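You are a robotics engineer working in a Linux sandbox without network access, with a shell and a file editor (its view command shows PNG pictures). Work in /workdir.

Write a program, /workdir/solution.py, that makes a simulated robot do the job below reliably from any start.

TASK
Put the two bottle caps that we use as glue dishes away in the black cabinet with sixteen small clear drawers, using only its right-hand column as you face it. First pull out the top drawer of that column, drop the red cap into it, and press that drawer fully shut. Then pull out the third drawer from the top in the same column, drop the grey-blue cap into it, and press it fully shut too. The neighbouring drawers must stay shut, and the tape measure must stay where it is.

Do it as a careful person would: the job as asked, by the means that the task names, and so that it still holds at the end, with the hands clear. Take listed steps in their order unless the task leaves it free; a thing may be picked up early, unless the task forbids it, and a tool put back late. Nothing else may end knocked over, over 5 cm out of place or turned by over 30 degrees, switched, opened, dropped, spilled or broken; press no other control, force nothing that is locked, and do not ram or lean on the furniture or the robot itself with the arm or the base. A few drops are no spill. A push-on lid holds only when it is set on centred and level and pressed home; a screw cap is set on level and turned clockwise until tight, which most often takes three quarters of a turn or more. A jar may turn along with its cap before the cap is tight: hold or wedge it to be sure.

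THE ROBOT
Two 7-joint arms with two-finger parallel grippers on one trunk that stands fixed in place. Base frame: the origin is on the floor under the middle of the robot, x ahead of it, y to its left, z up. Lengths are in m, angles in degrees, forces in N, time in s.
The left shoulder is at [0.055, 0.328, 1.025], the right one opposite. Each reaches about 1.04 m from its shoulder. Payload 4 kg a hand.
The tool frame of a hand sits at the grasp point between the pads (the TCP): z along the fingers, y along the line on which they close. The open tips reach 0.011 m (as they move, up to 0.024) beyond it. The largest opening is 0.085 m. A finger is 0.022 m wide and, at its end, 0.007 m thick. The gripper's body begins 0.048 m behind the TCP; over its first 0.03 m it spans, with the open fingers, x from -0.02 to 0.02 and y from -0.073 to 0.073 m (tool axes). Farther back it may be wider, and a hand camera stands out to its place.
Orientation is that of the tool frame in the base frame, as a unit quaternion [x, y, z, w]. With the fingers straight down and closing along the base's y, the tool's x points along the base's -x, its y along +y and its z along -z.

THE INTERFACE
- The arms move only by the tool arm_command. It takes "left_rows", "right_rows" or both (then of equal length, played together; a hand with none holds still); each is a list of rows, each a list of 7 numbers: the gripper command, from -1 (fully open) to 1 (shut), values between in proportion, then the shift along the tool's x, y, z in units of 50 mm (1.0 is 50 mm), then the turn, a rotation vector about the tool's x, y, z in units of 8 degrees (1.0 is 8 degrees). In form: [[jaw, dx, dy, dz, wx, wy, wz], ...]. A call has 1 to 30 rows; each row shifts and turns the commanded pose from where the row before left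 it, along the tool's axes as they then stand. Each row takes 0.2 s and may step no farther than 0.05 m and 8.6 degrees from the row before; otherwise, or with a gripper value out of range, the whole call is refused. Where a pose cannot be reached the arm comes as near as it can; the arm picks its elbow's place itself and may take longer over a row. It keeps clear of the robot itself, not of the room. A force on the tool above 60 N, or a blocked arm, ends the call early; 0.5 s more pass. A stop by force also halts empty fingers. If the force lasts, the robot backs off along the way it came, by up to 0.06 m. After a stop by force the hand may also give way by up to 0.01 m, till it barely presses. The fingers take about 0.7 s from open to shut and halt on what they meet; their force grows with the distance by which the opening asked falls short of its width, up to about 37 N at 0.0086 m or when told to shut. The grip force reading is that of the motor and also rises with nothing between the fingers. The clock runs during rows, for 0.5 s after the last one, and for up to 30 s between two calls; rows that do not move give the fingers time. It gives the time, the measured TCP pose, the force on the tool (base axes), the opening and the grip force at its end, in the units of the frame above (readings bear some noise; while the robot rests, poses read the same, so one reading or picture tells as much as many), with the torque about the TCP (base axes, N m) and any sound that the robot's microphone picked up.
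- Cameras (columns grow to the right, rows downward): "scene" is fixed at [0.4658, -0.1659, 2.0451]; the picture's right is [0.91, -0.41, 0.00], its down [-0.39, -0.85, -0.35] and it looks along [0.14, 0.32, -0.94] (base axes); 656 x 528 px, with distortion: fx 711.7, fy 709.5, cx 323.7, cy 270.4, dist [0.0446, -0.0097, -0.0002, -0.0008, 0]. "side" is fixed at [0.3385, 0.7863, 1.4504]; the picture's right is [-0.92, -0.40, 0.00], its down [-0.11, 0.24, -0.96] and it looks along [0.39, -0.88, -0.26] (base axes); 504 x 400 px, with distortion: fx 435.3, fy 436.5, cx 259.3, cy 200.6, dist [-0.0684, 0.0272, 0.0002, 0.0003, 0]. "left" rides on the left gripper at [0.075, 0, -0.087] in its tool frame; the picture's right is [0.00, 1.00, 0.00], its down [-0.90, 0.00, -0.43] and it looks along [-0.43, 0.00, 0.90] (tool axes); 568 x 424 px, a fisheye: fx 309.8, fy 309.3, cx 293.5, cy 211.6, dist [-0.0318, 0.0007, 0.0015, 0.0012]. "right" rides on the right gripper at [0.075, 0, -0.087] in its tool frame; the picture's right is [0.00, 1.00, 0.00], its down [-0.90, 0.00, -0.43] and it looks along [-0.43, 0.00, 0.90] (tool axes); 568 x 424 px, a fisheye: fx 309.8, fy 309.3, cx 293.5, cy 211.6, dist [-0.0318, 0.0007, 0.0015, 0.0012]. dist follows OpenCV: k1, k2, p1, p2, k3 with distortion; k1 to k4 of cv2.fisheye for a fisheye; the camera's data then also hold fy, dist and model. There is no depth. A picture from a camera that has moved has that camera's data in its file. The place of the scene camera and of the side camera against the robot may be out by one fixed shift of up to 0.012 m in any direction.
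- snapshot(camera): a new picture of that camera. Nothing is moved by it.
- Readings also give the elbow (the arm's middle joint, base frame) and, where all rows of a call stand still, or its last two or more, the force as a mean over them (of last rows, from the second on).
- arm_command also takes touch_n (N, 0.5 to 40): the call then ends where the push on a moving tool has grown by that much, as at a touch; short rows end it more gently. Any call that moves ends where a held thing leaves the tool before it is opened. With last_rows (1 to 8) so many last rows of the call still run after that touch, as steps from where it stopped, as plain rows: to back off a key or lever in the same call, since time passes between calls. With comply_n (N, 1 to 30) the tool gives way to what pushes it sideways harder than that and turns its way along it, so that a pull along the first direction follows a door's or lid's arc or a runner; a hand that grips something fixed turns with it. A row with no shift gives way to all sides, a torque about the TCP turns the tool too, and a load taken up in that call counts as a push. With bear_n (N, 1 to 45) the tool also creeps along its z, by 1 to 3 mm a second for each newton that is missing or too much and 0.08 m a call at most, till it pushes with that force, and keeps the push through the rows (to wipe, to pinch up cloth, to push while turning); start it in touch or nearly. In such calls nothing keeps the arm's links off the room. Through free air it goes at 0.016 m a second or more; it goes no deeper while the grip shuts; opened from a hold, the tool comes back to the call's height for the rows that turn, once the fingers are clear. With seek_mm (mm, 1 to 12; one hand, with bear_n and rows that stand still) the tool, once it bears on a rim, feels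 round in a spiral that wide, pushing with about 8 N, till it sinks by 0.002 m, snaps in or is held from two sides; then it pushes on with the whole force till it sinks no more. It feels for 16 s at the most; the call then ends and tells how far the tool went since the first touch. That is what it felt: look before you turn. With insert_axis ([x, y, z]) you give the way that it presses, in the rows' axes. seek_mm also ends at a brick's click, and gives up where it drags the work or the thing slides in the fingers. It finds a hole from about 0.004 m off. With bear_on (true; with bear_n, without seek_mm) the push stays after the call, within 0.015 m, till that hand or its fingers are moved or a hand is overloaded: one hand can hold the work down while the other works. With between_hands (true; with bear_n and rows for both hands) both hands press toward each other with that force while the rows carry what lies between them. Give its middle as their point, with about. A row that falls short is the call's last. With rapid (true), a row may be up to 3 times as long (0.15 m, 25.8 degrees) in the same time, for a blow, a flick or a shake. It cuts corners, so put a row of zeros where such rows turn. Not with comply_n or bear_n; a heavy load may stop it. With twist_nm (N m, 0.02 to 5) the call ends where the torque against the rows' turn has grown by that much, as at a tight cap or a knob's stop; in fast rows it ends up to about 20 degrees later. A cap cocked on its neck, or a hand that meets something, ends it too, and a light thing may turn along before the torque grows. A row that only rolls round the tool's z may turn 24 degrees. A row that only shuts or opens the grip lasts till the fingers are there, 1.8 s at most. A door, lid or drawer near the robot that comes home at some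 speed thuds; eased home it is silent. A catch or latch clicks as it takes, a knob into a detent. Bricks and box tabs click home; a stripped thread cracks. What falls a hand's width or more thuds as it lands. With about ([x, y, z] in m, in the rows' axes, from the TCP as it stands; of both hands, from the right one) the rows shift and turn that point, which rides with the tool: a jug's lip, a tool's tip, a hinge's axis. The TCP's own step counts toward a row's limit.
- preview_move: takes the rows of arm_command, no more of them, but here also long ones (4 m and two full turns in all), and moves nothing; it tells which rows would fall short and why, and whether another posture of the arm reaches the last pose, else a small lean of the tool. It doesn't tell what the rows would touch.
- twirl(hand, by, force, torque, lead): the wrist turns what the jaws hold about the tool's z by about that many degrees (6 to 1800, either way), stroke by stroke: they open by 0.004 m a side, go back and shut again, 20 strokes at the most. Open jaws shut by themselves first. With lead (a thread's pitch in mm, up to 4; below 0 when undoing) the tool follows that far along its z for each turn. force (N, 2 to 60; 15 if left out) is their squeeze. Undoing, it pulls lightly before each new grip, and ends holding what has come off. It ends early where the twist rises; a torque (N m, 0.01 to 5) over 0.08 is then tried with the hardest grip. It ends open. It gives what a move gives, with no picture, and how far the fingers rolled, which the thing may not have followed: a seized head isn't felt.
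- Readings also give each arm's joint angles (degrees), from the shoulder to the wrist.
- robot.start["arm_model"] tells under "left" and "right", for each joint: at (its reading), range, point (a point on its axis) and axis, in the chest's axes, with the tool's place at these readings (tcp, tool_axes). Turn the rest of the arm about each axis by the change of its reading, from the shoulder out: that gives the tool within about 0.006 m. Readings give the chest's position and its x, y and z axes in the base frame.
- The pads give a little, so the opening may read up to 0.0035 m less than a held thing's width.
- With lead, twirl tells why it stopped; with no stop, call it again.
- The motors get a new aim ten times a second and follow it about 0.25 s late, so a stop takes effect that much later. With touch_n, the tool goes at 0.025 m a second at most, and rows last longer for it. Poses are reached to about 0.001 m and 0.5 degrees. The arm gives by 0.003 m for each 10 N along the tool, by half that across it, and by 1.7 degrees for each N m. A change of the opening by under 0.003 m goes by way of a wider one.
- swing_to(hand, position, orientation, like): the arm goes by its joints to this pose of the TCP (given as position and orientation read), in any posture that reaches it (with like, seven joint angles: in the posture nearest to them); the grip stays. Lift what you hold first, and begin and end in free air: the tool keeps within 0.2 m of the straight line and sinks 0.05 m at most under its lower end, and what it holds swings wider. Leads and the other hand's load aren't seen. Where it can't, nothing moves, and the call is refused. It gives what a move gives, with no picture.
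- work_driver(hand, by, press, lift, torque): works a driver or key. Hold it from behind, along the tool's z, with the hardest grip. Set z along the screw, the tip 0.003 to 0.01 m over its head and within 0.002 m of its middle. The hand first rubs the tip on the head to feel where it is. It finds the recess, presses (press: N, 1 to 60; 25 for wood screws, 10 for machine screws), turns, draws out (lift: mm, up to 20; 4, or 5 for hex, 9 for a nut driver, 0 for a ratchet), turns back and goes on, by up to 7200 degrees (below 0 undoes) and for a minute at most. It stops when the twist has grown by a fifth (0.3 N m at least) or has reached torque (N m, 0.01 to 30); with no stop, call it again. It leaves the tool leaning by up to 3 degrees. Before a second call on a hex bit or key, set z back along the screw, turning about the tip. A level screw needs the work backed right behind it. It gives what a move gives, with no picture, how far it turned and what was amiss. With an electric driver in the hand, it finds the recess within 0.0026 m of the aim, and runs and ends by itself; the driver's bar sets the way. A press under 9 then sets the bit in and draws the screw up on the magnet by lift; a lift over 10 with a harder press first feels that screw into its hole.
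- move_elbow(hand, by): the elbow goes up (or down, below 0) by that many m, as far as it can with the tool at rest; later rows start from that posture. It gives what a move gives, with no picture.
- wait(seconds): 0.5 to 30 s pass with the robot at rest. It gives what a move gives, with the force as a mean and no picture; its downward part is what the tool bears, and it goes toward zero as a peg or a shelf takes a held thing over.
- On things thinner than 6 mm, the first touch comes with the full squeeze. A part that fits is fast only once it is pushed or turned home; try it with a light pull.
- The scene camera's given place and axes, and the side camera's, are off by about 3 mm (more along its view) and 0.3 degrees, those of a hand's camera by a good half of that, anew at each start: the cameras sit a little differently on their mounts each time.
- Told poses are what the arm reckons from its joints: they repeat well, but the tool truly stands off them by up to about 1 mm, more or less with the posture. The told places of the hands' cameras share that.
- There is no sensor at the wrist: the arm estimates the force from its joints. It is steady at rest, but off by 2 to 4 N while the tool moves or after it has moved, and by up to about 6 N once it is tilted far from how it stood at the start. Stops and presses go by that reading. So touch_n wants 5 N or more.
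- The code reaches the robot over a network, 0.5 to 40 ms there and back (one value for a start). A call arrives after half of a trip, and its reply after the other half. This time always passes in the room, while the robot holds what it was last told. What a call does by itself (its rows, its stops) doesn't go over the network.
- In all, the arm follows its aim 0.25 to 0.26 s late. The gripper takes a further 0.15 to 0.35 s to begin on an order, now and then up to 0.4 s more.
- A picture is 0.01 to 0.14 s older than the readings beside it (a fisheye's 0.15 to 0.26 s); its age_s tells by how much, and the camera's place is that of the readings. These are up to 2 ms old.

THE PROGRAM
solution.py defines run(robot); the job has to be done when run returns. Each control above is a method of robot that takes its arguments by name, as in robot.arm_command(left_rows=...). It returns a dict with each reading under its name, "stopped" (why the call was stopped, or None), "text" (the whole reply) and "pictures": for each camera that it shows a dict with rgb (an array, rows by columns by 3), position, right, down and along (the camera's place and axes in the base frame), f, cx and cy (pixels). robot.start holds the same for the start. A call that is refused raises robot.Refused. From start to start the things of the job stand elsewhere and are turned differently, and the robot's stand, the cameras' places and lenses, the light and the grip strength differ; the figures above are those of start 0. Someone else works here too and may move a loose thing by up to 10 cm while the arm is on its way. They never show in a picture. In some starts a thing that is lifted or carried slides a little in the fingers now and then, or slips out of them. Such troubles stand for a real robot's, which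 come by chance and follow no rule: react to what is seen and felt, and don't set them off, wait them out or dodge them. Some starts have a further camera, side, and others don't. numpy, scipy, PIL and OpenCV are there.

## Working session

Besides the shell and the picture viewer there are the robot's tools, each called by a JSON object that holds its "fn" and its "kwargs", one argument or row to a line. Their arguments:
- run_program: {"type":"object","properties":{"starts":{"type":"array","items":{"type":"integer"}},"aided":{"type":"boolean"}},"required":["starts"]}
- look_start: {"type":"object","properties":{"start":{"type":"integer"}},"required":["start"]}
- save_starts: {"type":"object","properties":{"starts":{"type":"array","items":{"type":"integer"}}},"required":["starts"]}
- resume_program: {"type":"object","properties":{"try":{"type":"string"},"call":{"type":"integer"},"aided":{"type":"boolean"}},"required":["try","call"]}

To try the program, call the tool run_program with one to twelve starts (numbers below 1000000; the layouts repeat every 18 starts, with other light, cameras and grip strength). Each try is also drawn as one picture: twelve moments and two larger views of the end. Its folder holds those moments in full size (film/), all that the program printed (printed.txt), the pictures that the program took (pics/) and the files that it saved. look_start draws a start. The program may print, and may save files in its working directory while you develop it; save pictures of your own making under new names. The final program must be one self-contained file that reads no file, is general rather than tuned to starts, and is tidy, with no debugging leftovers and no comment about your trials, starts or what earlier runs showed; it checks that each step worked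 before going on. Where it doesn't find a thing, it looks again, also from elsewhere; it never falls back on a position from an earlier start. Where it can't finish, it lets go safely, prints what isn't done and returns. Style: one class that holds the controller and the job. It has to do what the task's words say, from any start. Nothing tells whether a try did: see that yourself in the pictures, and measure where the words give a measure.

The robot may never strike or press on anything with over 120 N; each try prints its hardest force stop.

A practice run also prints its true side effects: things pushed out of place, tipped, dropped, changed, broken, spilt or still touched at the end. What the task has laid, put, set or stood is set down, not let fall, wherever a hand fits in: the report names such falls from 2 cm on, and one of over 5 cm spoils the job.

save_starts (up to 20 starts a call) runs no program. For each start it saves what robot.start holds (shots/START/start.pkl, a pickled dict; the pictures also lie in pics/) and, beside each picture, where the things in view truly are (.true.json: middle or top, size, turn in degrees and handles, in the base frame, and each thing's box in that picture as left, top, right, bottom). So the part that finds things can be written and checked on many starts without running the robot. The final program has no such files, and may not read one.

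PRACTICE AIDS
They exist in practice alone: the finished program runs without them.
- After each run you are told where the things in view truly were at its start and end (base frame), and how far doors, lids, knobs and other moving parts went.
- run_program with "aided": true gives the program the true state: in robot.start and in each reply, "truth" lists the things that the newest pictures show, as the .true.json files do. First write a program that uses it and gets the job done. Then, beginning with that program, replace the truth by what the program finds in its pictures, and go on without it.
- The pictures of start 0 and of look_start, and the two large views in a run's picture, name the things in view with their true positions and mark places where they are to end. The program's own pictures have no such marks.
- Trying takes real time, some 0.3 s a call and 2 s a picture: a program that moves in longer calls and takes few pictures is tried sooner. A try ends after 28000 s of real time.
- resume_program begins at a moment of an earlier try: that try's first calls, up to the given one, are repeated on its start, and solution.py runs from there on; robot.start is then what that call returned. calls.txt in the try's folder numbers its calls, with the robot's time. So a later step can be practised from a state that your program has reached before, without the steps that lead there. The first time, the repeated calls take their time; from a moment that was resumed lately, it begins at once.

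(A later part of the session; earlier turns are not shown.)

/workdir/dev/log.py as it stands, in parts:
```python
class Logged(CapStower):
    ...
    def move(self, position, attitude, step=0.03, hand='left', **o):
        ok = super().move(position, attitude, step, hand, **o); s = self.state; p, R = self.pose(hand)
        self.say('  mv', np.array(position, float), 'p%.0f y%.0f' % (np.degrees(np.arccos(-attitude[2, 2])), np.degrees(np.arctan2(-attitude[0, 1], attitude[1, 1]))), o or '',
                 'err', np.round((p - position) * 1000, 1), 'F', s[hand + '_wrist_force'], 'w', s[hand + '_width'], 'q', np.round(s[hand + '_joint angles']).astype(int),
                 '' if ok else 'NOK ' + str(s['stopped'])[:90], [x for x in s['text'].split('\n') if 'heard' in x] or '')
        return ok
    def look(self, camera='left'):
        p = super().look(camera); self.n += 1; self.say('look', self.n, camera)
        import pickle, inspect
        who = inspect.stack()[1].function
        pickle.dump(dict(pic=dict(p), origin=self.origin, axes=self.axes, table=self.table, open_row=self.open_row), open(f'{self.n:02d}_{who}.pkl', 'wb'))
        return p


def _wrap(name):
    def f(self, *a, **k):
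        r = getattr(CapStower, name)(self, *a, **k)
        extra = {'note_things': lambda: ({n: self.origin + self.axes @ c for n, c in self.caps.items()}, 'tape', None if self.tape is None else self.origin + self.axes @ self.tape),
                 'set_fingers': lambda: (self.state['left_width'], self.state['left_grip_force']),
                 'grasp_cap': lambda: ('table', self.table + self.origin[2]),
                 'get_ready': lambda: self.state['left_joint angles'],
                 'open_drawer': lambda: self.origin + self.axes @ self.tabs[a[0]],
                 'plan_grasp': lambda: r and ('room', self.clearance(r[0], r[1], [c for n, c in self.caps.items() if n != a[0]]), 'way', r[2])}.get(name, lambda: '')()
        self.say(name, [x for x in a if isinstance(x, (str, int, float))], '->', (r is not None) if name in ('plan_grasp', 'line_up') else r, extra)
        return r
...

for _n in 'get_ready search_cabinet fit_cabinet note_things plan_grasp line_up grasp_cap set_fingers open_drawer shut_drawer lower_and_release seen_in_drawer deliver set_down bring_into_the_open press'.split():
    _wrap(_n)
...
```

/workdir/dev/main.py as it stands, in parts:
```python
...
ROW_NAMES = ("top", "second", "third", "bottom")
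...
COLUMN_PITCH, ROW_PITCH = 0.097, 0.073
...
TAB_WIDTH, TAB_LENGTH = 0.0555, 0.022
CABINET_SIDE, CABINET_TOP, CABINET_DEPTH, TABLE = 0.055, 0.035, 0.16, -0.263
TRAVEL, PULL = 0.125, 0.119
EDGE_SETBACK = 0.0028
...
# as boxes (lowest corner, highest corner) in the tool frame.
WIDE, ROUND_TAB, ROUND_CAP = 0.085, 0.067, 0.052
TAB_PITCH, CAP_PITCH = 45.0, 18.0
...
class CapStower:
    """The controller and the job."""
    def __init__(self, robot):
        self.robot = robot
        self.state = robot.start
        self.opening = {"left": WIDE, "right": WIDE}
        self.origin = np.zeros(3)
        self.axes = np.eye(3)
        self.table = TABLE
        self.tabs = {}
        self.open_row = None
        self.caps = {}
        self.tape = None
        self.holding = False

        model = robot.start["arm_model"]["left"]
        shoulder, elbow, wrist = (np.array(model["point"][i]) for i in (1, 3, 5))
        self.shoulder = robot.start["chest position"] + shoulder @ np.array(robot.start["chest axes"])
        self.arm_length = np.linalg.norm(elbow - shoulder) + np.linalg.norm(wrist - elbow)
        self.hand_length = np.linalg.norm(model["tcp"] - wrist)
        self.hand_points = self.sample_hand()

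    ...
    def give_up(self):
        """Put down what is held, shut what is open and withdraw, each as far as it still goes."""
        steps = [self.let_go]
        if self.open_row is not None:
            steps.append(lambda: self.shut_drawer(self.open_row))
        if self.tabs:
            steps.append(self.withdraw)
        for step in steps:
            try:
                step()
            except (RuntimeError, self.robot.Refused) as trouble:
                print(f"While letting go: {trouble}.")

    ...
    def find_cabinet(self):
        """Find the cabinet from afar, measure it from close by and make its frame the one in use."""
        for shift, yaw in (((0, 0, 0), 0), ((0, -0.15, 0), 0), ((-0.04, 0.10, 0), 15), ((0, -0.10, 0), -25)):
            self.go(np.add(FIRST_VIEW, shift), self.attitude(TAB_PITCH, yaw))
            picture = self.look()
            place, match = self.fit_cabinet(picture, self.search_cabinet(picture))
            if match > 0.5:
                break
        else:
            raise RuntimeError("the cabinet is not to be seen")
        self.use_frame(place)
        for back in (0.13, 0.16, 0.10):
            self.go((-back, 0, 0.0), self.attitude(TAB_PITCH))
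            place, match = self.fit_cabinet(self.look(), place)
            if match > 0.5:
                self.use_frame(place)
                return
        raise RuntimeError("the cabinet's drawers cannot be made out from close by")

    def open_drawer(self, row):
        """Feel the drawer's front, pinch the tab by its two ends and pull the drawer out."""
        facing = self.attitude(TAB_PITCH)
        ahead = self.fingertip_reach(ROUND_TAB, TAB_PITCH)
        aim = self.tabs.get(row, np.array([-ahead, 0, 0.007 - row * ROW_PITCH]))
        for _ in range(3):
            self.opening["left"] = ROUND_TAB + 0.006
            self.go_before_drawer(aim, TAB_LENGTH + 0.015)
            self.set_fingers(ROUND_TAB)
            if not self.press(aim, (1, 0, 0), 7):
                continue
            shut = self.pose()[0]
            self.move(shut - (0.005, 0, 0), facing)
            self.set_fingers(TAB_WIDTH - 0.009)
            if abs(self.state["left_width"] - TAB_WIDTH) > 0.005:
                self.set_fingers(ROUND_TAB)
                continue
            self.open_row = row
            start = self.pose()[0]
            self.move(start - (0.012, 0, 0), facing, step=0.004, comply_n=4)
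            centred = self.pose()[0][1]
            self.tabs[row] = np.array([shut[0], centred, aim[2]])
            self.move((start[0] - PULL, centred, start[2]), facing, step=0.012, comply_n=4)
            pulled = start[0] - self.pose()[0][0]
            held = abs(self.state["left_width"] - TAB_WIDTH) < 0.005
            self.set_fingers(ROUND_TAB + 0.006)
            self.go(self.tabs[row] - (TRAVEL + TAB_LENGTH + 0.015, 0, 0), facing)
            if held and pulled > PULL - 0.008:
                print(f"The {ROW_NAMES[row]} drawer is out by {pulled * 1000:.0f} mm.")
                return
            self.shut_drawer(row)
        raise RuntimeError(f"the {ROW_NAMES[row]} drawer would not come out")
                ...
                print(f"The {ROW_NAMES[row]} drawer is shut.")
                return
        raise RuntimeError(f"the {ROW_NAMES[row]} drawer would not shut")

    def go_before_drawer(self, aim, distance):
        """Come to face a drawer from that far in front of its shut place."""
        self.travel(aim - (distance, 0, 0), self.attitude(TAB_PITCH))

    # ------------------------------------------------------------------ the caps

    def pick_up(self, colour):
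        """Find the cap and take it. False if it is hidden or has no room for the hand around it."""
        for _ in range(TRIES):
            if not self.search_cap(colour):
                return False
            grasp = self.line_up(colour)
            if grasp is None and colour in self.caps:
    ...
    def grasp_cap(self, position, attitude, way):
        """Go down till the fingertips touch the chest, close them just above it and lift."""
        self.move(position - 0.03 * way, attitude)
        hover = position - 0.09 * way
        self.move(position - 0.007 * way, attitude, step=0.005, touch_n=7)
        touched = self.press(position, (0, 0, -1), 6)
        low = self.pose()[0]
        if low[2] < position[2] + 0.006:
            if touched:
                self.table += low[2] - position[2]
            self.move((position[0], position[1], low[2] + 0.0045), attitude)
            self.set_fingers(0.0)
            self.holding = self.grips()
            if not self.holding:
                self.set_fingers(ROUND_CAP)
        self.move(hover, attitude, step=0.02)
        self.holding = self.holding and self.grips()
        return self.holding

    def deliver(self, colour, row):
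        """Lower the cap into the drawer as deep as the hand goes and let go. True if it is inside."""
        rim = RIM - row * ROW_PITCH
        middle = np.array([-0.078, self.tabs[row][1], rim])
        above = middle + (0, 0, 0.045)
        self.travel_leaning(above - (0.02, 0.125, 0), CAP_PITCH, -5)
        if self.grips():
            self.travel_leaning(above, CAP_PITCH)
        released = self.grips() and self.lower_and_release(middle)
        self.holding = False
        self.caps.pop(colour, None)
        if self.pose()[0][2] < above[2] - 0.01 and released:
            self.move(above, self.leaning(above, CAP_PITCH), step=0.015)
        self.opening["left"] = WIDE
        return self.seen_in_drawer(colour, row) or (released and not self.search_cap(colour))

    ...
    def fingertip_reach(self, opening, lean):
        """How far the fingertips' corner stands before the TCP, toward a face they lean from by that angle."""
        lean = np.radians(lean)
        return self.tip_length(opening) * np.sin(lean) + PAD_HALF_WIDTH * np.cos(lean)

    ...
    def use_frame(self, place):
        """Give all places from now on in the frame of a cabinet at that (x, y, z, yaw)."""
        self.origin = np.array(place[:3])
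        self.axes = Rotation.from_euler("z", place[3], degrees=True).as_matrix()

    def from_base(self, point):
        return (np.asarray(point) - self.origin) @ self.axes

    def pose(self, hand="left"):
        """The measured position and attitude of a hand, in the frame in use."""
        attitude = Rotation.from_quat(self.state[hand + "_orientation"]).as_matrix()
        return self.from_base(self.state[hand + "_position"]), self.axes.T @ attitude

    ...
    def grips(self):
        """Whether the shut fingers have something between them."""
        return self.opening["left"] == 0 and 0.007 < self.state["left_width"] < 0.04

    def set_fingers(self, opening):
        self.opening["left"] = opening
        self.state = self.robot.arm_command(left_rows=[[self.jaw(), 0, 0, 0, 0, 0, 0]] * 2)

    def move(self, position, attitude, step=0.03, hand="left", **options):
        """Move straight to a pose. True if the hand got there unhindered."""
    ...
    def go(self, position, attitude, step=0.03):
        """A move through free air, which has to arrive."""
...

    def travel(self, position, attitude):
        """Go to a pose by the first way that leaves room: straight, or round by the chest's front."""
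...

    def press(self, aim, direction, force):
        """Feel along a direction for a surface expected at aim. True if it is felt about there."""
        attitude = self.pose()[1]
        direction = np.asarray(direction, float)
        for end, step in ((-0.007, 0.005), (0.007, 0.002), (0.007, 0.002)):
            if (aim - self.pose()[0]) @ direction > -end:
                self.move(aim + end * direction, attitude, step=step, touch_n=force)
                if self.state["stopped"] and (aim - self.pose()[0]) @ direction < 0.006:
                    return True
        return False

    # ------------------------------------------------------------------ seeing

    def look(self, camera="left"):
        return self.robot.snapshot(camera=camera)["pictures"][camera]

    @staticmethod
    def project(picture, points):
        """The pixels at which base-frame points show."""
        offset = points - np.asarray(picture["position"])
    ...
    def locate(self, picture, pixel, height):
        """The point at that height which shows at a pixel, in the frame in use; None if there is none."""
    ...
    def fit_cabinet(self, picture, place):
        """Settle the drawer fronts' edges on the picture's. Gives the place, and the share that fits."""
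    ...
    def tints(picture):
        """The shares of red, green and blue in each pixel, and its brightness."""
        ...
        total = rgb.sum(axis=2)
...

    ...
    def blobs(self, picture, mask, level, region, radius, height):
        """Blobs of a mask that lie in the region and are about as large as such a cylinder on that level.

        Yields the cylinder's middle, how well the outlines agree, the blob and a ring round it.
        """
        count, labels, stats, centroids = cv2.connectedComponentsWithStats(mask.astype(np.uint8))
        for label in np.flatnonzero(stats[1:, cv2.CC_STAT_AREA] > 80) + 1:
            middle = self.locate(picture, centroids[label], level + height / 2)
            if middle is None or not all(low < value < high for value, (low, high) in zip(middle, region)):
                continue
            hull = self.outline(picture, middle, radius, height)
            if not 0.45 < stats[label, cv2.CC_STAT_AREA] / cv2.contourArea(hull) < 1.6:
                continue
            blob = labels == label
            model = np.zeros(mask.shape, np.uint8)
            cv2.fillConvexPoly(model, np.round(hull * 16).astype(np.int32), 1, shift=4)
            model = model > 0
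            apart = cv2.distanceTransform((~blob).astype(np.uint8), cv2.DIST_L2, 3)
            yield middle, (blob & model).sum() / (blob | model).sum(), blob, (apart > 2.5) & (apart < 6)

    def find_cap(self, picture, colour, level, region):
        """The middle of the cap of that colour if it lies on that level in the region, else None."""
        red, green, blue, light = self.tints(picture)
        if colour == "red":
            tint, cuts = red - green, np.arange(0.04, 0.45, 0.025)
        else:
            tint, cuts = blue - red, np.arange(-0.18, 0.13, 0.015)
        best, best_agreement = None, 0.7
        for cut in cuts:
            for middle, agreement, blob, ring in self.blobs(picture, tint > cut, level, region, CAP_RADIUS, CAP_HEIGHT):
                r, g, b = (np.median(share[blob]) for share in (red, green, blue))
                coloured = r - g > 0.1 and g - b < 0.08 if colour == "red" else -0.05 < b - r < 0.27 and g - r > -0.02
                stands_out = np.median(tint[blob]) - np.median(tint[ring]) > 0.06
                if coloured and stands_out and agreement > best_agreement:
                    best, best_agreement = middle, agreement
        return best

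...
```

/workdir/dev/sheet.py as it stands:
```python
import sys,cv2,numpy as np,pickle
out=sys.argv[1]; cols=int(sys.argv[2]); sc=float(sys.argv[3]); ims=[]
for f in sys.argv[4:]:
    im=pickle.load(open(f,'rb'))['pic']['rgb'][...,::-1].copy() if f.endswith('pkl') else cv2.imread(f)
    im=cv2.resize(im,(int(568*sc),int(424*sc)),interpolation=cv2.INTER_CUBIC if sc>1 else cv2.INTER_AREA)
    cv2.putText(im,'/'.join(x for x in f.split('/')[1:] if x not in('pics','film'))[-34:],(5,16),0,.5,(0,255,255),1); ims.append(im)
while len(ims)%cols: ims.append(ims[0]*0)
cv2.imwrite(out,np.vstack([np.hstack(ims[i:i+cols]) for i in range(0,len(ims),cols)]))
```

```bash
cd /workdir; grep -h NOK runs/00*/log.txt | cut -c1-400 | head -5; head -c 2500 runs/004_start13/calls.txt; grep -h -i "commanded" -r runs/002_start4/*.txt runs/003_start4/*.txt | cut -c1-700 | head -5
```

```text
  29.4   mv [-0.0142  0.      0.007 ] p45 y0 {'touch_n': 7} err [-10.2  -0.1   0.4] F [-1.2, 1.1, -0.6] w 0.0672 q [ -1  52 -76  49  86  74 132] NOK stopped in row 5 (left hand): the force on the tool changed by as much as was asked; the c 
  79.3   mv [-0.0174  0.0045  0.007 ] p45 y-0 {'touch_n': 10} err [-7.1 -1.   0.3] F [-2.6, 1.6, 0.9] w 0.0677 q [ -1  50 -70  48  80  72 133] NOK stopped in row 7 (left hand): the force on the tool changed by as much as was asked; the c ['heard: click']
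  86.6   mv [-0.0142  0.     -0.139 ] p45 y-0 {'touch_n': 7} err [-9.9 -0.7  0.4] F [-0.3, 0.2, 0.4] w 0.0672 q [ -5  56 -63  69  89  58 113] NOK stopped in row 5 (left hand): the force on the tool changed by as much as was asked; the c 
 106.9   mv [-0.1822 -0.1281 -0.2463] p18 y6 {'touch_n': 6} err [ 0.4 -0.   3. ] F [-2.1, 2.8, 2.4] w 0.0524 q [ 12  61 -62  61  69  77 108] NOK stopped in row 7 (left hand): the force on the tool changed by as much as was asked; the c 
 135.4   mv [-0.0171  0.0044 -0.139 ] p45 y-0 {'touch_n': 10} err [-6.9  0.1 -0.1] F [-1.5, 0.2, 0.9] w 0.0677 q [ -5  54 -60  69  86  56 114] NOK stopped in row 7 (left hand): the force on the tool changed by as much as was asked; the c ['heard: click']
1 2.7 s arm_command
2 4.4 s arm_command
3 6.3 s swing_to
4 7.0 s arm_command
5 7.7 s arm_command
6 7.7 s snapshot
7 10.7 s arm_command
8 10.7 s snapshot
9 11.9 s arm_command
10 13.6 s arm_command
11 15.3 s arm_command
12 17.4 s arm_command
13 18.3 s arm_command
14 19.3 s arm_command
15 20.9 s arm_command
16 22.6 s arm_command
17 24.7 s arm_command
18 26.0 s arm_command
19 26.8 s arm_command
20 28.1 s arm_command
21 29.4 s arm_command
22 32.0 s arm_command
23 33.3 s arm_command
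24 34.2 s arm_command
25 36.2 s arm_command
26 36.2 s snapshot
27 39.2 s arm_command
28 39.2 s snapshot
29 42.0 s arm_command
30 42.0 s snapshot
31 42.9 s arm_command
32 44.4 s arm_command
33 45.1 s arm_command
34 47.0 s arm_command
35 47.7 s arm_command
36 49.0 s arm_command
37 50.6 s arm_command
38 53.1 s arm_command
39 53.1 s snapshot
40 56.1 s arm_command
41 56.1 s snapshot
42 59.0 s arm_command
43 59.0 s snapshot
44 59.9 s arm_command
45 61.4 s arm_command
46 63.3 s arm_command
47 64.0 s arm_command
48 65.5 s arm_command
49 67.1 s arm_command
50 69.6 s arm_command
51 71.2 s arm_command
52 73.4 s arm_command
53 75.9 s arm_command
54 77.4 s arm_command
55 79.0 s arm_command
56 80.4 s arm_command
57 80.4 s snapshot
58 82.1 s arm_command
59 83.5 s arm_command
60 89.8 s arm_command
61 90.9 s arm_command
62 93.1 s arm_command
63 94.2 s arm_command
64 96.0 s arm_command
65 97.1 s arm_command
66 99.0 s arm_command
67 100.9 s arm_command
68 101.8 s arm_command
69 102.8 s arm_command
70 104.1 s arm_command
71 105.8 s arm_command
72 107.8 s arm_command
73 108.7 s arm_command
74 109.7 s arm_command
75 111.5 s arm_command
76 113.3 s arm_command
77 115.8 s arm_command
78 116.5 s arm_command
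79 118.0 s arm_command
80 119.1 s arm_command
81 121.6 s arm_command
82 123.4 s arm_command
83 125.8 s arm_command
84 128.0 s arm_command
85 128.0 s snapshot
86 130.0 s arm_command
87 130.0 s snapshot
88 132.8 s arm_command
89 132.8 s snapshot
90 133.6 s arm_command
91 135.2 s arm_command
92 135.9 s arm_command
93 137.7 s arm_command
94 138.4 s arm_command
95 139.9 s arm_command
96 141.4 s arm_command
97 143.4 s arm_command
98 145.0 s arm_command
99 147.1 s arm_command
100 149.9 s arm_command
101 151.2 s arm_command
102 152.7 s arm_command
103 154.1 s arm_command
104 154.2 s snapshot
105 156.0 s arm_command
106 159.7 s arm_command
107 165.9 s arm_command
108 167.0 s arm_command
109 169.2 s arm_command
110 170.3 s arm_command
111 172.6 s arm_command
go left aim [0.679 0.075 1.15 ] at [0.6584, 0.0734, 1.1504] F [-2.3, -0.4, -0.4] w 0.0664 gf 0.6 q [-118.5, -26.2, -131.1, 77.8, -5.0, 41.2, 159.1] elb [0.137, 0.1551, 1.4] t 24.7 STOP stopped in row 7 (left hand): the force on the tool changed by as much as was asked; the commanded pose now lies on the row's line, as far along as the tool got [] []
stopped in row 7 (left hand): the force on the tool changed by as much as was asked; the commanded pose now lies on the row's line, as far along as the tool got
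go left aim [ 0.546  -0.2413  0.897 ] at [0.5459, -0.2411, 0.9035] F [0.6, -0.9, 2.3] w 0.0552 gf 0.1 q [-116.0, -61.6, -142.6, 39.4, -21.3, 68.4, 146.1] elb [0.2078, -0.0118, 1.2209] t 40.9 STOP stopped in row 10 (left hand): the force on the tool changed by as much as was asked; the commanded pose now lies on the row's line, as far along as the tool got [] []
go left aim [0.609 0.075 1.128] at [0.6091, 0.074, 1.1539] F [0.4, 0.2, 1.8] w 0.0308 gf 20.8 q [-131.4, -33.1, -132.4, 51.7, -20.4, 83.3, 168.2] elb [0.203, 0.1441, 1.375] t 52.1 STOP stopped in row 9 (left hand): the force on the tool changed by as much as was asked; the commanded pose now lies on the row's line, as far along as the tool got [] []
go left aim [0.679 0.075 1.15 ] at [0.6584, 0.0737, 1.1511] F [-2.5, -0.3, 0.1] w 0.0664 gf 0.7 q [-118.1, -26.7, -129.6, 77.0, -7.1, 42.3, 160.6] elb [0.1372, 0.1521, 1.3982] t 65.9 STOP stopped in row 9 (left hand): the force on the tool changed by as much as was asked; the commanded pose now lies on the row's line, as far along as the tool got [] ['heard: click']
```

```bash
cd /workdir; python3 dev/sheet.py pics/a.png 2 1 runs/004_start13/03_search_cap.pkl runs/004_start13/04_line_up.pkl runs/004_start13/05_line_up.pkl runs/004_start13/09_seen_in_drawer.pkl; sed -E 's/array//g; s/np\.//g; s/; the commanded.*//; s/ +/ /g' runs/004_start13/log.txt | cut -c1-200 | sed -n 61,175p
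```

```text
 59.0 line_up ['red'] -> True 
 59.9 mv [-0.0807 -0.2471 -0.2094] p18 y-8 err [-0.9 -0.3 -0.1] F [-0.7, -0.2, 0.8] w 0.052 q [ 66 27 24 98 1 42 141] 
 61.4 mv [-0.0807 -0.2471 -0.2324] p18 y-8 {'touch_n': 7} err [-0.4 0.6 -0.1] F [0.0, -1.0, 1.0] w 0.052 q [ 65 29 23 100 0 39 141] 
 63.3 mv [-0.0807 -0.2471 -0.2464] p18 y-8 {'touch_n': 6} err [-0.4 -0.4 7.2] F [-0.9, 0.0, 1.9] w 0.052 q [ 65 30 22 100 1 38 141] NOK stopped in row 7 (left hand): the force on the tool changed by a
 63.3 press [6] -> True 
 64.0 mv [-0.0807 -0.2471 -0.2347] p18 y-8 err [ 0.7 0.5 -0.3] F [-0.3, 0.1, -0.1] w 0.052 q [ 65 29 22 100 1 39 141] 
 65.5 set_fingers [0.0] -> None (0.0304, 20.2)
 67.1 mv [-0.0807 -0.2471 -0.1494] p18 y-8 err [-0.4 -0.3 0.5] F [-0.4, 0.4, 0.2] w 0.0304 q [ 65 23 22 92 4 52 140] 
 67.1 grasp_cap [] -> True ('table', float64(0.8792957564389741))
 69.6 mv [-0.098 -0.1219 0.0715] p18 y-5 err [-0.3 1.3 -1.5] F [-0.4, -0.5, -0.8] w 0.0304 q [ 59 5 24 74 7 86 149] 
 71.2 mv [-0.078 0.0031 0.0715] p18 y-0 err [-0.1 -0.1 0.9] F [-0.7, -1.0, -0.4] w 0.0304 q [ 49 -1 29 79 6 85 161] 
 73.4 mv [-0.078 0.0031 0.031 ] p18 y-0 {'touch_n': 7} err [ 0.8 -0.4 -0. ] F [-0.1, 0.1, 0.5] w 0.0304 q [ 49 -1 28 87 7 77 159] 
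 75.9 mv [-0.078 0.0031 0.011 ] p18 y-0 {'touch_n': 6} err [-0.1 -0.7 -0.6] F [-1.0, -0.3, 0.7] w 0.0304 q [ 49 -2 28 91 7 74 158] 
 77.4 set_fingers [0.038400000000000004] -> None (0.0384, 0.2)
 77.4 lower_and_release [] -> True 
 79.0 mv [-0.078 0.0031 0.0715] p18 y-0 err [-0.2 0.9 -0.2] F [-1.1, 0.2, -0.1] w 0.0384 q [ 48 -1 28 79 7 84 160] 
 80.4 mv [-0.078 0. 0.1165] p18 y-0 err [-0.4 0.2 0.1] F [-1.1, 0.6, -0.2] w 0.0852 q [ 47 1 28 69 5 92 162] 
 80.4 look 9 left
 80.4 seen_in_drawer ['red', 0] -> True 
 80.4 deliver ['red', 0] -> True 
 82.1 mv [-0.1795 0.0031 0.1166] p45 y-0 err [ 0.5 -0.1 0.9] F [-0.4, 0.2, -1.3] w 0.0672 q [ 50 -25 -3 102 35 76 127] 
 83.5 mv [-0.1795 0.0031 0.007 ] p45 y-0 err [-1.4 -0.1 -0.3] F [-0.7, 0.3, -0.2] w 0.0672 q [ 48 -27 -4 122 38 60 114] 
 89.8 mv [-0.0375 0.0031 0.007 ] p45 y-0 {'touch_n': 10} err [ 0.5 0.2 -0.4] F [-1.3, -0.2, 0.5] w 0.0672 q [ 48 -11 17 113 36 42 131] 
 90.9 mv [-0.0245 0.0031 0.007 ] p45 y-0 {'touch_n': 10} err [-0.2 -0.2 1. ] F [-1.6, 0.3, 0.5] w 0.0672 q [ 48 -9 19 112 35 41 133] 
 93.1 mv [-0.0105 0.0031 0.007 ] p45 y-0 {'touch_n': 10} err [-5.8 -0.5 0.5] F [-2.3, -0.5, 0.7] w 0.0672 q [ 48 -8 20 111 34 40 134] NOK stopped in row 8 (left hand): the force on the tool changed by
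 93.1 press [10] -> True 
 94.2 mv [-0.0583 0.0026 0.0075] p45 y-0 err [ 0.2 0.2 -0.3] F [1.2, 0.4, -0.6] w 0.0672 q [ 47 -13 13 115 39 44 127] 
 94.2 shut_drawer [0] -> None 
 96.0 mv [-0.0582 0. -0.139 ] p45 y-0 err [-0.5 -0.6 0.1] F [0.8, -0.4, 0.2] w 0.0732 q [ 38 -1 8 136 80 21 79] 
 97.1 set_fingers [0.067] -> None (0.0672, 0.1)
 99.0 mv [-0.0282 0. -0.139 ] p45 y0 {'touch_n': 7} err [ 1. -0.5 0.2] F [-1.0, -0.1, -0.9] w 0.0672 q [ 35 3 10 132 80 18 81] 
 100.9 mv [-0.0142 0. -0.139 ] p45 y0 {'touch_n': 7} err [-2.3 0. -0.4] F [-5.7, -0.4, 0.3] w 0.0676 q [ 34 4 10 131 80 16 82] 
 101.8 mv [-0.0142 0. -0.139 ] p45 y0 {'touch_n': 7} err [-2.1 0. -0.5] F [-9.9, -0.6, 0.1] w 0.068 q [ 34 4 10 131 79 16 83] 
 101.8 press [7] -> False 
 102.8 mv [-0.0582 0. -0.139 ] p45 y-0 err [3.3 0.5 1.8] F [0.6, 0.2, -0.8] w 0.0728 q [ 37 -1 7 136 80 21 79] 
 104.1 set_fingers [0.067] -> None (0.0672, 0.1)
 105.8 mv [-0.0282 0. -0.139 ] p45 y0 {'touch_n': 7} err [ 0.7 -0.3 0.2] F [-0.4, 0.1, 0.1] w 0.0668 q [ 35 3 9 132 81 18 80] 
 107.8 mv [-0.0142 0. -0.139 ] p45 y0 {'touch_n': 7} err [-2.3 -0.1 -0.6] F [-5.8, 0.3, 2.0] w 0.0676 q [ 34 4 9 131 81 17 81] 
 108.7 mv [-0.0142 0. -0.139 ] p45 y0 {'touch_n': 7} err [-2.1 -0.1 -0.7] F [-9.7, 0.1, 0.5] w 0.068 q [ 34 4 9 131 80 16 82] 
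 108.7 press [7] -> False 
 109.7 mv [-0.0582 0. -0.139 ] p45 y-0 err [3.5 0.2 1.4] F [1.4, -0.3, -1.0] w 0.0728 q [ 36 0 7 136 82 21 77] 
 111.5 set_fingers [0.067] -> None (0.0672, 0.1)
 113.3 mv [-0.0282 0. -0.139 ] p46 y-0 {'touch_n': 7} err [-0.1 0. -0.6] F [-0.8, -1.4, -1.0] w 0.0672 q [ 34 3 8 133 84 18 77] 
 115.8 mv [-0.0142 0. -0.139 ] p46 y-0 {'touch_n': 7} err [-2.3 -0.2 -0.9] F [-1.4, -0.6, 0.0] w 0.0672 q [ 33 4 9 132 84 17 78] NOK stopped in row 8 (left hand): the force on the tool changed by as m
 115.8 press [7] -> True 
 116.5 mv [-0.0215 -0.0002 -0.1399] p45 y-0 err [-0.3 -0.3 0.7] F [-0.1, -0.3, -0.8] w 0.0672 q [ 34 4 8 131 78 18 83] 
 118.0 set_fingers [0.0465] -> None (0.056, 18.5)
 119.1 mv [-0.0338 0.0028 -0.139 ] p45 y-0 {'comply_n': 4} err [ 1. -0. -0.4] F [0.0, 5.4, -0.1] w 0.0556 q [ 34 2 8 133 82 18 79] 
 121.6 mv [-0.1408 0.0028 -0.139 ] p45 y-0 {'comply_n': 4} err [-1.3 0.1 -0.3] F [1.1, 5.3, -0.6] w 0.0556 q [ 41 -11 -3 144 72 31 77] 
 123.4 set_fingers [0.07300000000000001] -> None (0.0736, 0.0)
 125.8 mv [-0.1785 0.0028 -0.139 ] p45 y-0 err [ 0.8 -1.3 2.1] F [-0.3, 0.3, 0.4] w 0.0736 q [-18 -27 -44 145 8 15 144] 
 125.8 open_drawer [2] -> None [0.5083 0.2241 1.0032]
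 128.0 mv [-0.27 -0.17 -0.013] p22 y-0 err [-0.1 2. -1.7] F [-0.4, 0.3, -0.5] w 0.0852 q [-22 -19 -70 98 -1 74 131] 
 128.0 look 10 left
 128.0 note_things ['grey-blue'] -> True ({'grey-blue': ([0.2646, 0.0707, 0.8853])}, 'tape', ([0.5392, 0.0243, 0.9083]))
 128.0 plan_grasp ['grey-blue'] -> True ('room', float64(0.11694974933253627), 'way', ([ 0., -0., -1.]))
 130.0 mv [-0.2618 -0.1503 -0.1492] p18 y-17 err [-0.9 -1.1 0.2] F [-2.0, 0.9, 0.5] w 0.0524 q [-24 -7 -79 121 5 46 139] 
 130.0 look 11 left
 130.0 note_things ['grey-blue'] -> True ({'grey-blue': ([0.2657, 0.0714, 0.8853])}, 'tape', ([0.5392, 0.0243, 0.9083]))
 132.8 mv [-0.2608 -0.1495 -0.2042] p18 y-17 {'touch_n': 8} err [ 0.2 -0.1 -0.3] F [-1.2, 0.1, 1.3] w 0.0524 q [ -53 -12 -104 128 -3 34 147] 
 132.8 look 12 left
 132.8 note_things ['grey-blue'] -> True ({'grey-blue': ([0.2649, 0.0719, 0.8853])}, 'tape', ([0.5392, 0.0243, 0.9083]))
 132.8 line_up ['grey-blue'] -> True 
 133.6 mv [-0.2615 -0.1491 -0.2092] p18 y-17 err [0.1 0.2 0.2] F [-1.1, 0.2, 0.4] w 0.0524 q [ -56 -13 -105 128 -4 34 149] 
 135.2 mv [-0.2615 -0.1491 -0.2322] p18 y-17 {'touch_n': 7} err [0.1 0.1 0.2] F [-1.2, 0.8, 0.5] w 0.0524 q [ -64 -15 -112 131 -10 28 154] 
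 135.9 mv [-0.2615 -0.1491 -0.2322] p18 y-17 {'touch_n': 6} err [ 0.1 -0.2 0.4] F [-1.2, 0.9, 0.4] w 0.0524 q [ -64 -15 -112 131 -10 28 154] 
 137.7 mv [-0.2615 -0.1491 -0.2462] p18 y-17 {'touch_n': 6} err [ 0.1 -0.7 7.1] F [-1.4, 0.8, 1.7] w 0.0524 q [ -66 -16 -114 132 -11 27 156] NOK stopped in row 6 (left hand): the force on the tool cha
 137.7 press [6] -> True 
 138.4 mv [-0.2615 -0.1491 -0.2346] p18 y-17 err [-0.4 0.5 -0.5] F [-1.0, 0.4, -0.9] w 0.0524 q [ -64 -16 -112 132 -10 27 154] 
 139.9 set_fingers [0.0] -> None (0.0308, 19.6)
 141.4 mv [-0.2615 -0.1491 -0.1492] p18 y-17 err [ 0. 0.1 -0. ] F [-0.5, 0.9, -1.8] w 0.0308 q [-24 -8 -78 121 5 46 139] 
 141.4 grasp_cap [] -> True ('table', float64(0.879395756438974))
 143.4 mv [-0.098 -0.1222 -0.0745] p18 y-5 err [ 0.6 -0.5 -0.7] F [-2.1, -0.1, 0.4] w 0.0308 q [ -87 -17 -107 97 -13 61 167] 
 145.0 mv [-0.078 0.0028 -0.0745] p18 y-0 err [-0.7 0.2 -0.1] F [-0.4, 0.0, -0.3] w 0.0308 q [ -94 -6 -104 103 -3 57 170] 
 147.1 mv [-0.078 0.0028 -0.115 ] p18 y-0 {'touch_n': 7} err [-0.3 0.5 0.3] F [-0.2, 0.8, 0.2] w 0.0308 q [-102 -9 -110 109 -7 50 174] 
 149.9 mv [-0.078 0.0028 -0.135 ] p18 y-0 {'touch_n': 6} err [ 0.4 0.3 -0.3] F [0.3, 0.8, 0.6] w 0.0308 q [-108 -10 -115 111 -9 47 176] 
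 151.2 set_fingers [0.0388] -> None (0.0388, 0.0)
 151.2 lower_and_release [] -> True 
 152.7 mv [-0.078 0.0028 -0.0745] p18 y-0 err [-0.5 0.7 0.6] F [-0.2, 0.2, -1.4] w 0.0388 q [-100 -5 -112 103 -1 58 169] 
 154.1 mv [-0.078 0. -0.0295] p18 y-0 err [-0.3 0.1 -0.5] F [-1.1, -0.3, -0.9] w 0.0852 q [ -97 -2 -111 96 2 65 165] 
 154.1 look 13 left
 154.1 seen_in_drawer ['grey-blue', 2] -> True 
 154.1 deliver ['grey-blue', 2] -> True 
 156.0 mv [-0.1785 0.0028 -0.03 ] p45 y-0 err [0.3 0.4 0.3] F [-0.7, -1.2, -0.8] w 0.0672 q [-106 26 -166 129 52 61 100] 
 159.7 mv [-0.1785 0.0028 -0.139 ] p45 y-0 err [ 0.2 -1.3 1.2] F [-0.8, -0.2, 0.2] w 0.0672 q [ -33 35 -126 145 72 85 53] 
 165.9 mv [-0.0365 0.0028 -0.139 ] p45 y-0 {'touch_n': 10} err [-0. 1.2 -1. ] F [-2.6, 0.4, -0.4] w 0.0672 q [ -35 51 -108 132 95 85 74] 
 167.0 mv [-0.0235 0.0028 -0.139 ] p45 y-0 {'touch_n': 10} err [-0.4 -0.2 0.4] F [-1.5, -0.3, -0.6] w 0.0672 q [ -35 52 -106 130 96 85 76] 
 169.2 mv [-0.0095 0.0028 -0.139 ] p45 y-0 {'touch_n': 10} err [-6.9 -0.4 0.3] F [-2.1, 0.4, 0.0] w 0.0672 q [ -35 52 -106 129 96 85 77] NOK stopped in row 8 (left hand): the force on the tool changed
 169.2 press [10] -> True 
 170.3 mv [-0.0584 0.0024 -0.1387] p45 y-0 err [ 0.5 0.9 -0.4] F [-0.7, -0.2, -0.6] w 0.0672 q [ -36 49 -110 135 92 85 71] 
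 170.3 shut_drawer [2] -> None 
 172.6 mv [-0.24 -0.03 0.03] p45 y-0 err [ 0.2 -0.6 0.9] F [0.9, -0.7, -1.2] w 0.0852 q [ -42 29 -152 117 55 106 72] 
```

View /workdir/pics/a.png

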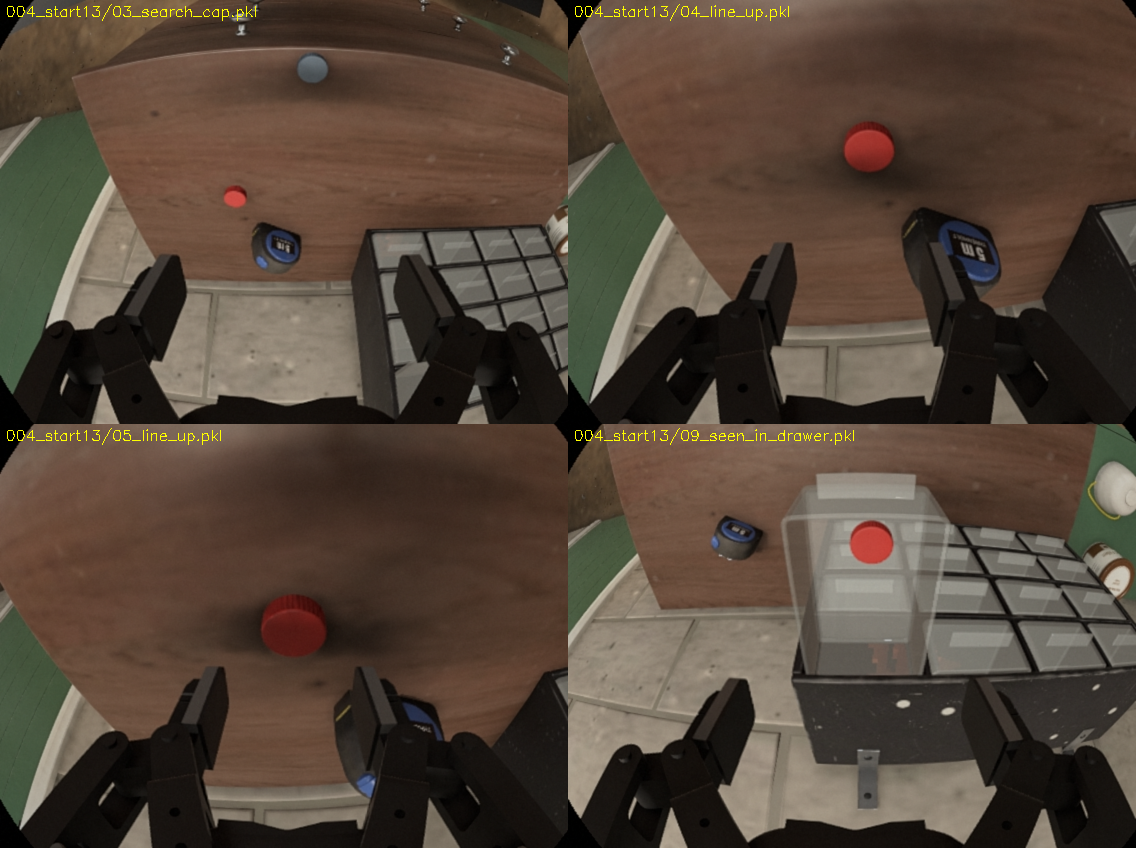

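```bash
cd /workdir; cat > dev/t2.py <<'E'
import sys,pickle,numpy as np
sys.path.insert(0,'dev')
import main
d=pickle.load(open('runs/004_start13/04_line_up.pkl','rb'))
print(main.CapStower.project(d['pic'],np.array([0.2932,-0.2021,0.8852])), d['pic']['rgb'][5,5], d['pic']['rgb'][415,560])
E
python3 dev/t2.py; cat shots/0/pics/000_scene.true.json | head -c 1500; echo; grep -E "fit_cab|open_drawer" runs/004_start0/log.txt; cat dev/sheet.py
```

```text
[10.20426167 15.93982965] [0 0 0] [17 15 13]
{"time_s": 0.0, "things": [{"name": "top right small parts cabinet drawer", "centre": [0.902, 0.125, 1.128], "handles": [[0.819, 0.125, 1.143]], "moves": "slides", "axis": [-1.0, 0.0, 0.0], "now": 0.0, "shut_open": [0.0, 0.125], "box": [459, 186, 500, 253]}, {"name": "bottle cap", "centre": [0.69, -0.113, 0.886], "size": [0.031, 0.03, 0.012], "yaw": 39.0, "tilt": 0, "foot_top_z": [0.88, 0.892], "box": [432, 431, 451, 451]}, {"name": "third right small parts cabinet drawer", "centre": [0.902, 0.125, 0.982], "handles": [[0.819, 0.125, 0.997]], "moves": "slides", "axis": [-1.0, 0.0, 0.0], "now": 0.0, "shut_open": [0.0, 0.125], "box": [443, 229, 478, 287]}, {"name": "bottle cap", "centre": [0.651, -0.005, 0.886], "size": [0.031, 0.03, 0.012], "yaw": -159.0, "tilt": 0, "foot_top_z": [0.88, 0.892], "box": [380, 380, 399, 400]}, {"name": "second right small parts cabinet drawer", "centre": [0.902, 0.125, 1.055], "handles": [[0.819, 0.125, 1.07]], "moves": "slides", "axis": [-1.0, 0.0, 0.0], "now": 0.0, "shut_open": [0.0, 0.125], "box": [451, 209, 488, 271]}]}
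  18.4 fit_cabinet [] -> (array([0.8348, 0.1212, 1.1467, 0.3536]), np.float64(0.99609375)) 
  23.2 fit_cabinet [] -> (array([ 0.8325,  0.1203,  1.1474, -0.1828]), np.float64(0.9878048780487805)) 
  37.5 open_drawer [0] -> None [0.8081 0.1248 1.1544]
  94.4 open_drawer [2] -> None [0.8084 0.1247 1.0084]
import sys,cv2,numpy as np,pickle
out=sys.argv[1]; cols=int(sys.argv[2]); sc=float(sys.argv[3]); ims=[]
for f in sys.argv[4:]:
    im=pickle.load(open(f,'rb'))['pic']['rgb'][...,::-1].copy() if f.endswith('pkl') else cv2.imread(f)
    im=cv2.resize(im,(int(568*sc),int(424*sc)),interpolation=cv2.INTER_CUBIC if sc>1 else cv2.INTER_AREA)
    cv2.putText(im,'/'.join(x for x in f.split('/')[1:] if x not in('pics','film'))[-34:],(5,16),0,.5,(0,255,255),1); ims.append(im)
while len(ims)%cols: ims.append(ims[0]*0)
cv2.imwrite(out,np.vstack([np.hstack(ims[i:i+cols]) for i in range(0,len(ims),cols)]))
```

```bash
cd /workdir; cp dev/main.py dev/main_v1.py; cat > dev/p1.py <<'E'
import re
s=open('dev/main.py').read()
def rep(a,b,n=1):
    global s
    assert s.count(a)>=1,a
    if n==1: assert s.count(a)==1,(a,s.count(a))
    s=s.replace(a,b)
def between(a,b,new):
    global s
    i=s.index(a); j=s.index(b,i); s=s[:i]+new+s[j:]

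rep("WIDE, ROUND_TAB, ROUND_CAP = 0.085, 0.067, 0.052","WIDE, ROUND_TAB, ROUND_CAP = 0.085, 0.072, 0.052")
rep("""        self.table = TABLE
        self.tabs = {}
""","""        self.cabinet_found = False
""")
rep("        if self.tabs:\n","        if self.cabinet_found:\n")
between("        self.use_frame(place)\n        for back in","    # ------------------------------------------------------------------ the caps",'''        self.use_frame(place)
        self.cabinet_found = True
        self.measure_cabinet()

    def measure_cabinet(self):
        """Correct the cabinet's frame by a picture from close by."""
        for back in (0.13, 0.16, 0.10):
            self.travel((-back, 0, 0), self.attitude(TAB_PITCH))
            yaw = np.degrees(np.arctan2(self.axes[1, 0], self.axes[0, 0]))
            place, match = self.fit_cabinet(self.look(), np.append(self.origin, yaw))
            if match > 0.5:
                self.use_frame(place)
                return
        raise RuntimeError("the cabinet's drawers cannot be made out from close by")

    def at_front(self, row, out=0.0):
        """The TCP's place with a fingertip each side of the tab, that far before the shut drawer's front."""
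        return np.array([-self.fingertip_reach(ROUND_TAB, TAB_PITCH) - out, 0, 0.007 - row * ROW_PITCH])

    def open_drawer(self, row):
        """Pull the drawer out by its tab; where that fails, measure the cabinet anew and try again."""
        for _ in range(3):
            if self.pinch_tab(row) and self.pull_out(row):
                return
            if self.open_row is not None:
                self.shut_drawer(row)
            self.measure_cabinet()
        raise RuntimeError(f"the {ROW_NAMES[row]} drawer would not come out")

    def pinch_tab(self, row):
        """Feel where the drawer's front is and close on the tab's two ends. True if the tab is held."""
        facing = self.attitude(TAB_PITCH)
        self.opening["left"] = ROUND_TAB
        self.travel(self.at_front(row, STAND_OFF), facing)
        if self.press(self.at_front(row), (1, 0, 0), 7):
            self.shift_frame((self.pose()[0][0] - self.at_front(row)[0], 0, 0))
            self.go(self.at_front(row, 0.0055), facing)
            self.set_fingers(TAB_WIDTH - 0.009)
            if self.pinches_tab():
                return True
            self.set_fingers(ROUND_TAB)
        self.go(self.at_front(row, STAND_OFF), facing)
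        return False

    def pull_out(self, row):
        """Draw the pinched tab along the drawer's runner and let it go. True if the drawer came out."""
        facing = self.attitude(TAB_PITCH)
        self.open_row = row
        start = self.pose()[0]
        self.move(start - (0.012, 0, 0), facing, step=0.004, comply_n=4)
        self.shift_frame((0, self.pose()[0][1], 0))
        self.move((start[0] - PULL, 0, start[2]), facing, step=0.012, comply_n=4)
        pulled = start[0] - self.pose()[0][0]
        came_out = self.pinches_tab() and pulled > PULL - 0.008
        self.set_fingers(ROUND_TAB)
        self.go(self.at_front(row, TRAVEL + STAND_OFF), facing)
        if came_out:
            print(f"The {ROW_NAMES[row]} drawer is out by {pulled * 1000:.0f} mm.")
        return came_out

    def shut_drawer(self, row):
        """Push on the front, a fingertip each side of the tab, till it stands where it was felt shut."""
        facing = self.attitude(TAB_PITCH)
        self.opening["left"] = ROUND_TAB
        self.travel(self.at_front(row, TRAVEL + STAND_OFF), facing)
        for force in (10, 15, 20):
            pressed = self.press(self.at_front(row), (1, 0, 0), force)
            gap = self.at_front(row)[0] - self.pose()[0][0]
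            self.go(self.at_front(row, gap + STAND_OFF), facing, step=0.015)
            if pressed and gap < 0.0015:
                self.open_row = None
                print(f"The {ROW_NAMES[row]} drawer is shut.")
                return
        raise RuntimeError(f"the {ROW_NAMES[row]} drawer would not shut")

''')
rep("TRAVEL, PULL = 0.125, 0.119","TRAVEL, PULL, STAND_OFF = 0.125, 0.119, 0.036")
between("        self.move(position - 0.03 * way, attitude)\n","        self.holding = self.holding and self.grips()",'''        self.move(position - 0.009 * way, attitude, step=0.005, touch_n=7)
        if self.press(position, (0, 0, -1), 6):
            rise = self.pose()[0][2] - position[2]
            self.move(position + (0, 0, rise + 0.0045), attitude)
            self.set_fingers(0.0)
            self.holding = self.grips()
            if self.holding:
                self.shift_frame((0, 0, rise))
            else:
                self.set_fingers(ROUND_CAP)
        self.move(position - 0.09 * way, attitude, step=0.02)
''')
rep("middle = np.array([-0.078, self.tabs[row][1], rim])","middle = np.array([-0.078, 0, rim])")
s=s.replace("self.table","TABLE")
rep('''    def from_base(self, point):''','''    def shift_frame(self, shift):
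        """Correct the cabinet's frame by what the hand has felt."""
        self.origin = self.origin + self.axes @ shift

    def from_base(self, point):''')
rep('''    def set_fingers(self, opening):''','''    def pinches_tab(self):
        return abs(self.state["left_width"] - TAB_WIDTH) < 0.005

    def set_fingers(self, opening):''')
between("    def press(self, aim","    # ------------------------------------------------------------------ seeing",'''    def press(self, aim, direction, force):
        """Feel along a direction for a surface expected at aim. True if it is felt, and not far too soon."""
        attitude, direction, early = self.pose()[1], np.asarray(direction, float), 0.009
        for end, step in ((-early, 0.005), (0.02, 0.002), (0.02, 0.002)):
            if (aim - self.pose()[0]) @ direction > 0.002 - end:
                self.move(aim + end * direction, attitude, step=step, touch_n=force)
                if self.state["stopped"] and (aim - self.pose()[0]) @ direction < early:
                    return True
        return False

''')
rep("""            middle = self.locate(picture, centroids[label], level + height / 2)
""","""            left, top, width, tall, area = stats[label]
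            if min(left, top, mask.shape[1] - left - width, mask.shape[0] - top - tall) == 0:
                continue
            middle = self.locate(picture, centroids[label], level + height / 2)
""")
rep("if not 0.45 < stats[label, cv2.CC_STAT_AREA] / cv2.contourArea(hull) < 1.6:","if not 0.45 < area / cv2.contourArea(hull) < 1.6:")
rep("""        red, green, blue, light = self.tints(picture)
        if colour""","""        red, green, blue, _ = self.tints(picture)
        if colour""")
rep('"""Blobs of a mask that lie in the region','"""Blobs of a mask that show whole, lie in the region')
open('dev/main.py','w').write(s)

s=open('dev/log.py').read()
rep("table=self.table, ","")
rep("'grasp_cap': lambda: ('table', self.table + self.origin[2])","'grasp_cap': lambda: ('origin', self.origin)")
rep("lambda: self.origin + self.axes @ self.tabs[a[0]]","lambda: ('origin', self.origin)")
rep("'q', np.round(s[hand + '_joint angles']).astype(int),","'q', np.round(s[hand + '_joint angles']).astype(int), 'elb', np.round(s[hand + '_elbow'], 2),")
rep("open_drawer shut_drawer","open_drawer pinch_tab pull_out shut_drawer")
open('dev/log.py','w').write(s)
E
python3 dev/p1.py && cat dev/main.py dev/log.py > solution.py && python3 -m pyflakes dev/main.py; python3 -c "import solution"; grep -n "tabs\|go_before" dev/main.py
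```

```text
python3.13: No module named pyflakes
```

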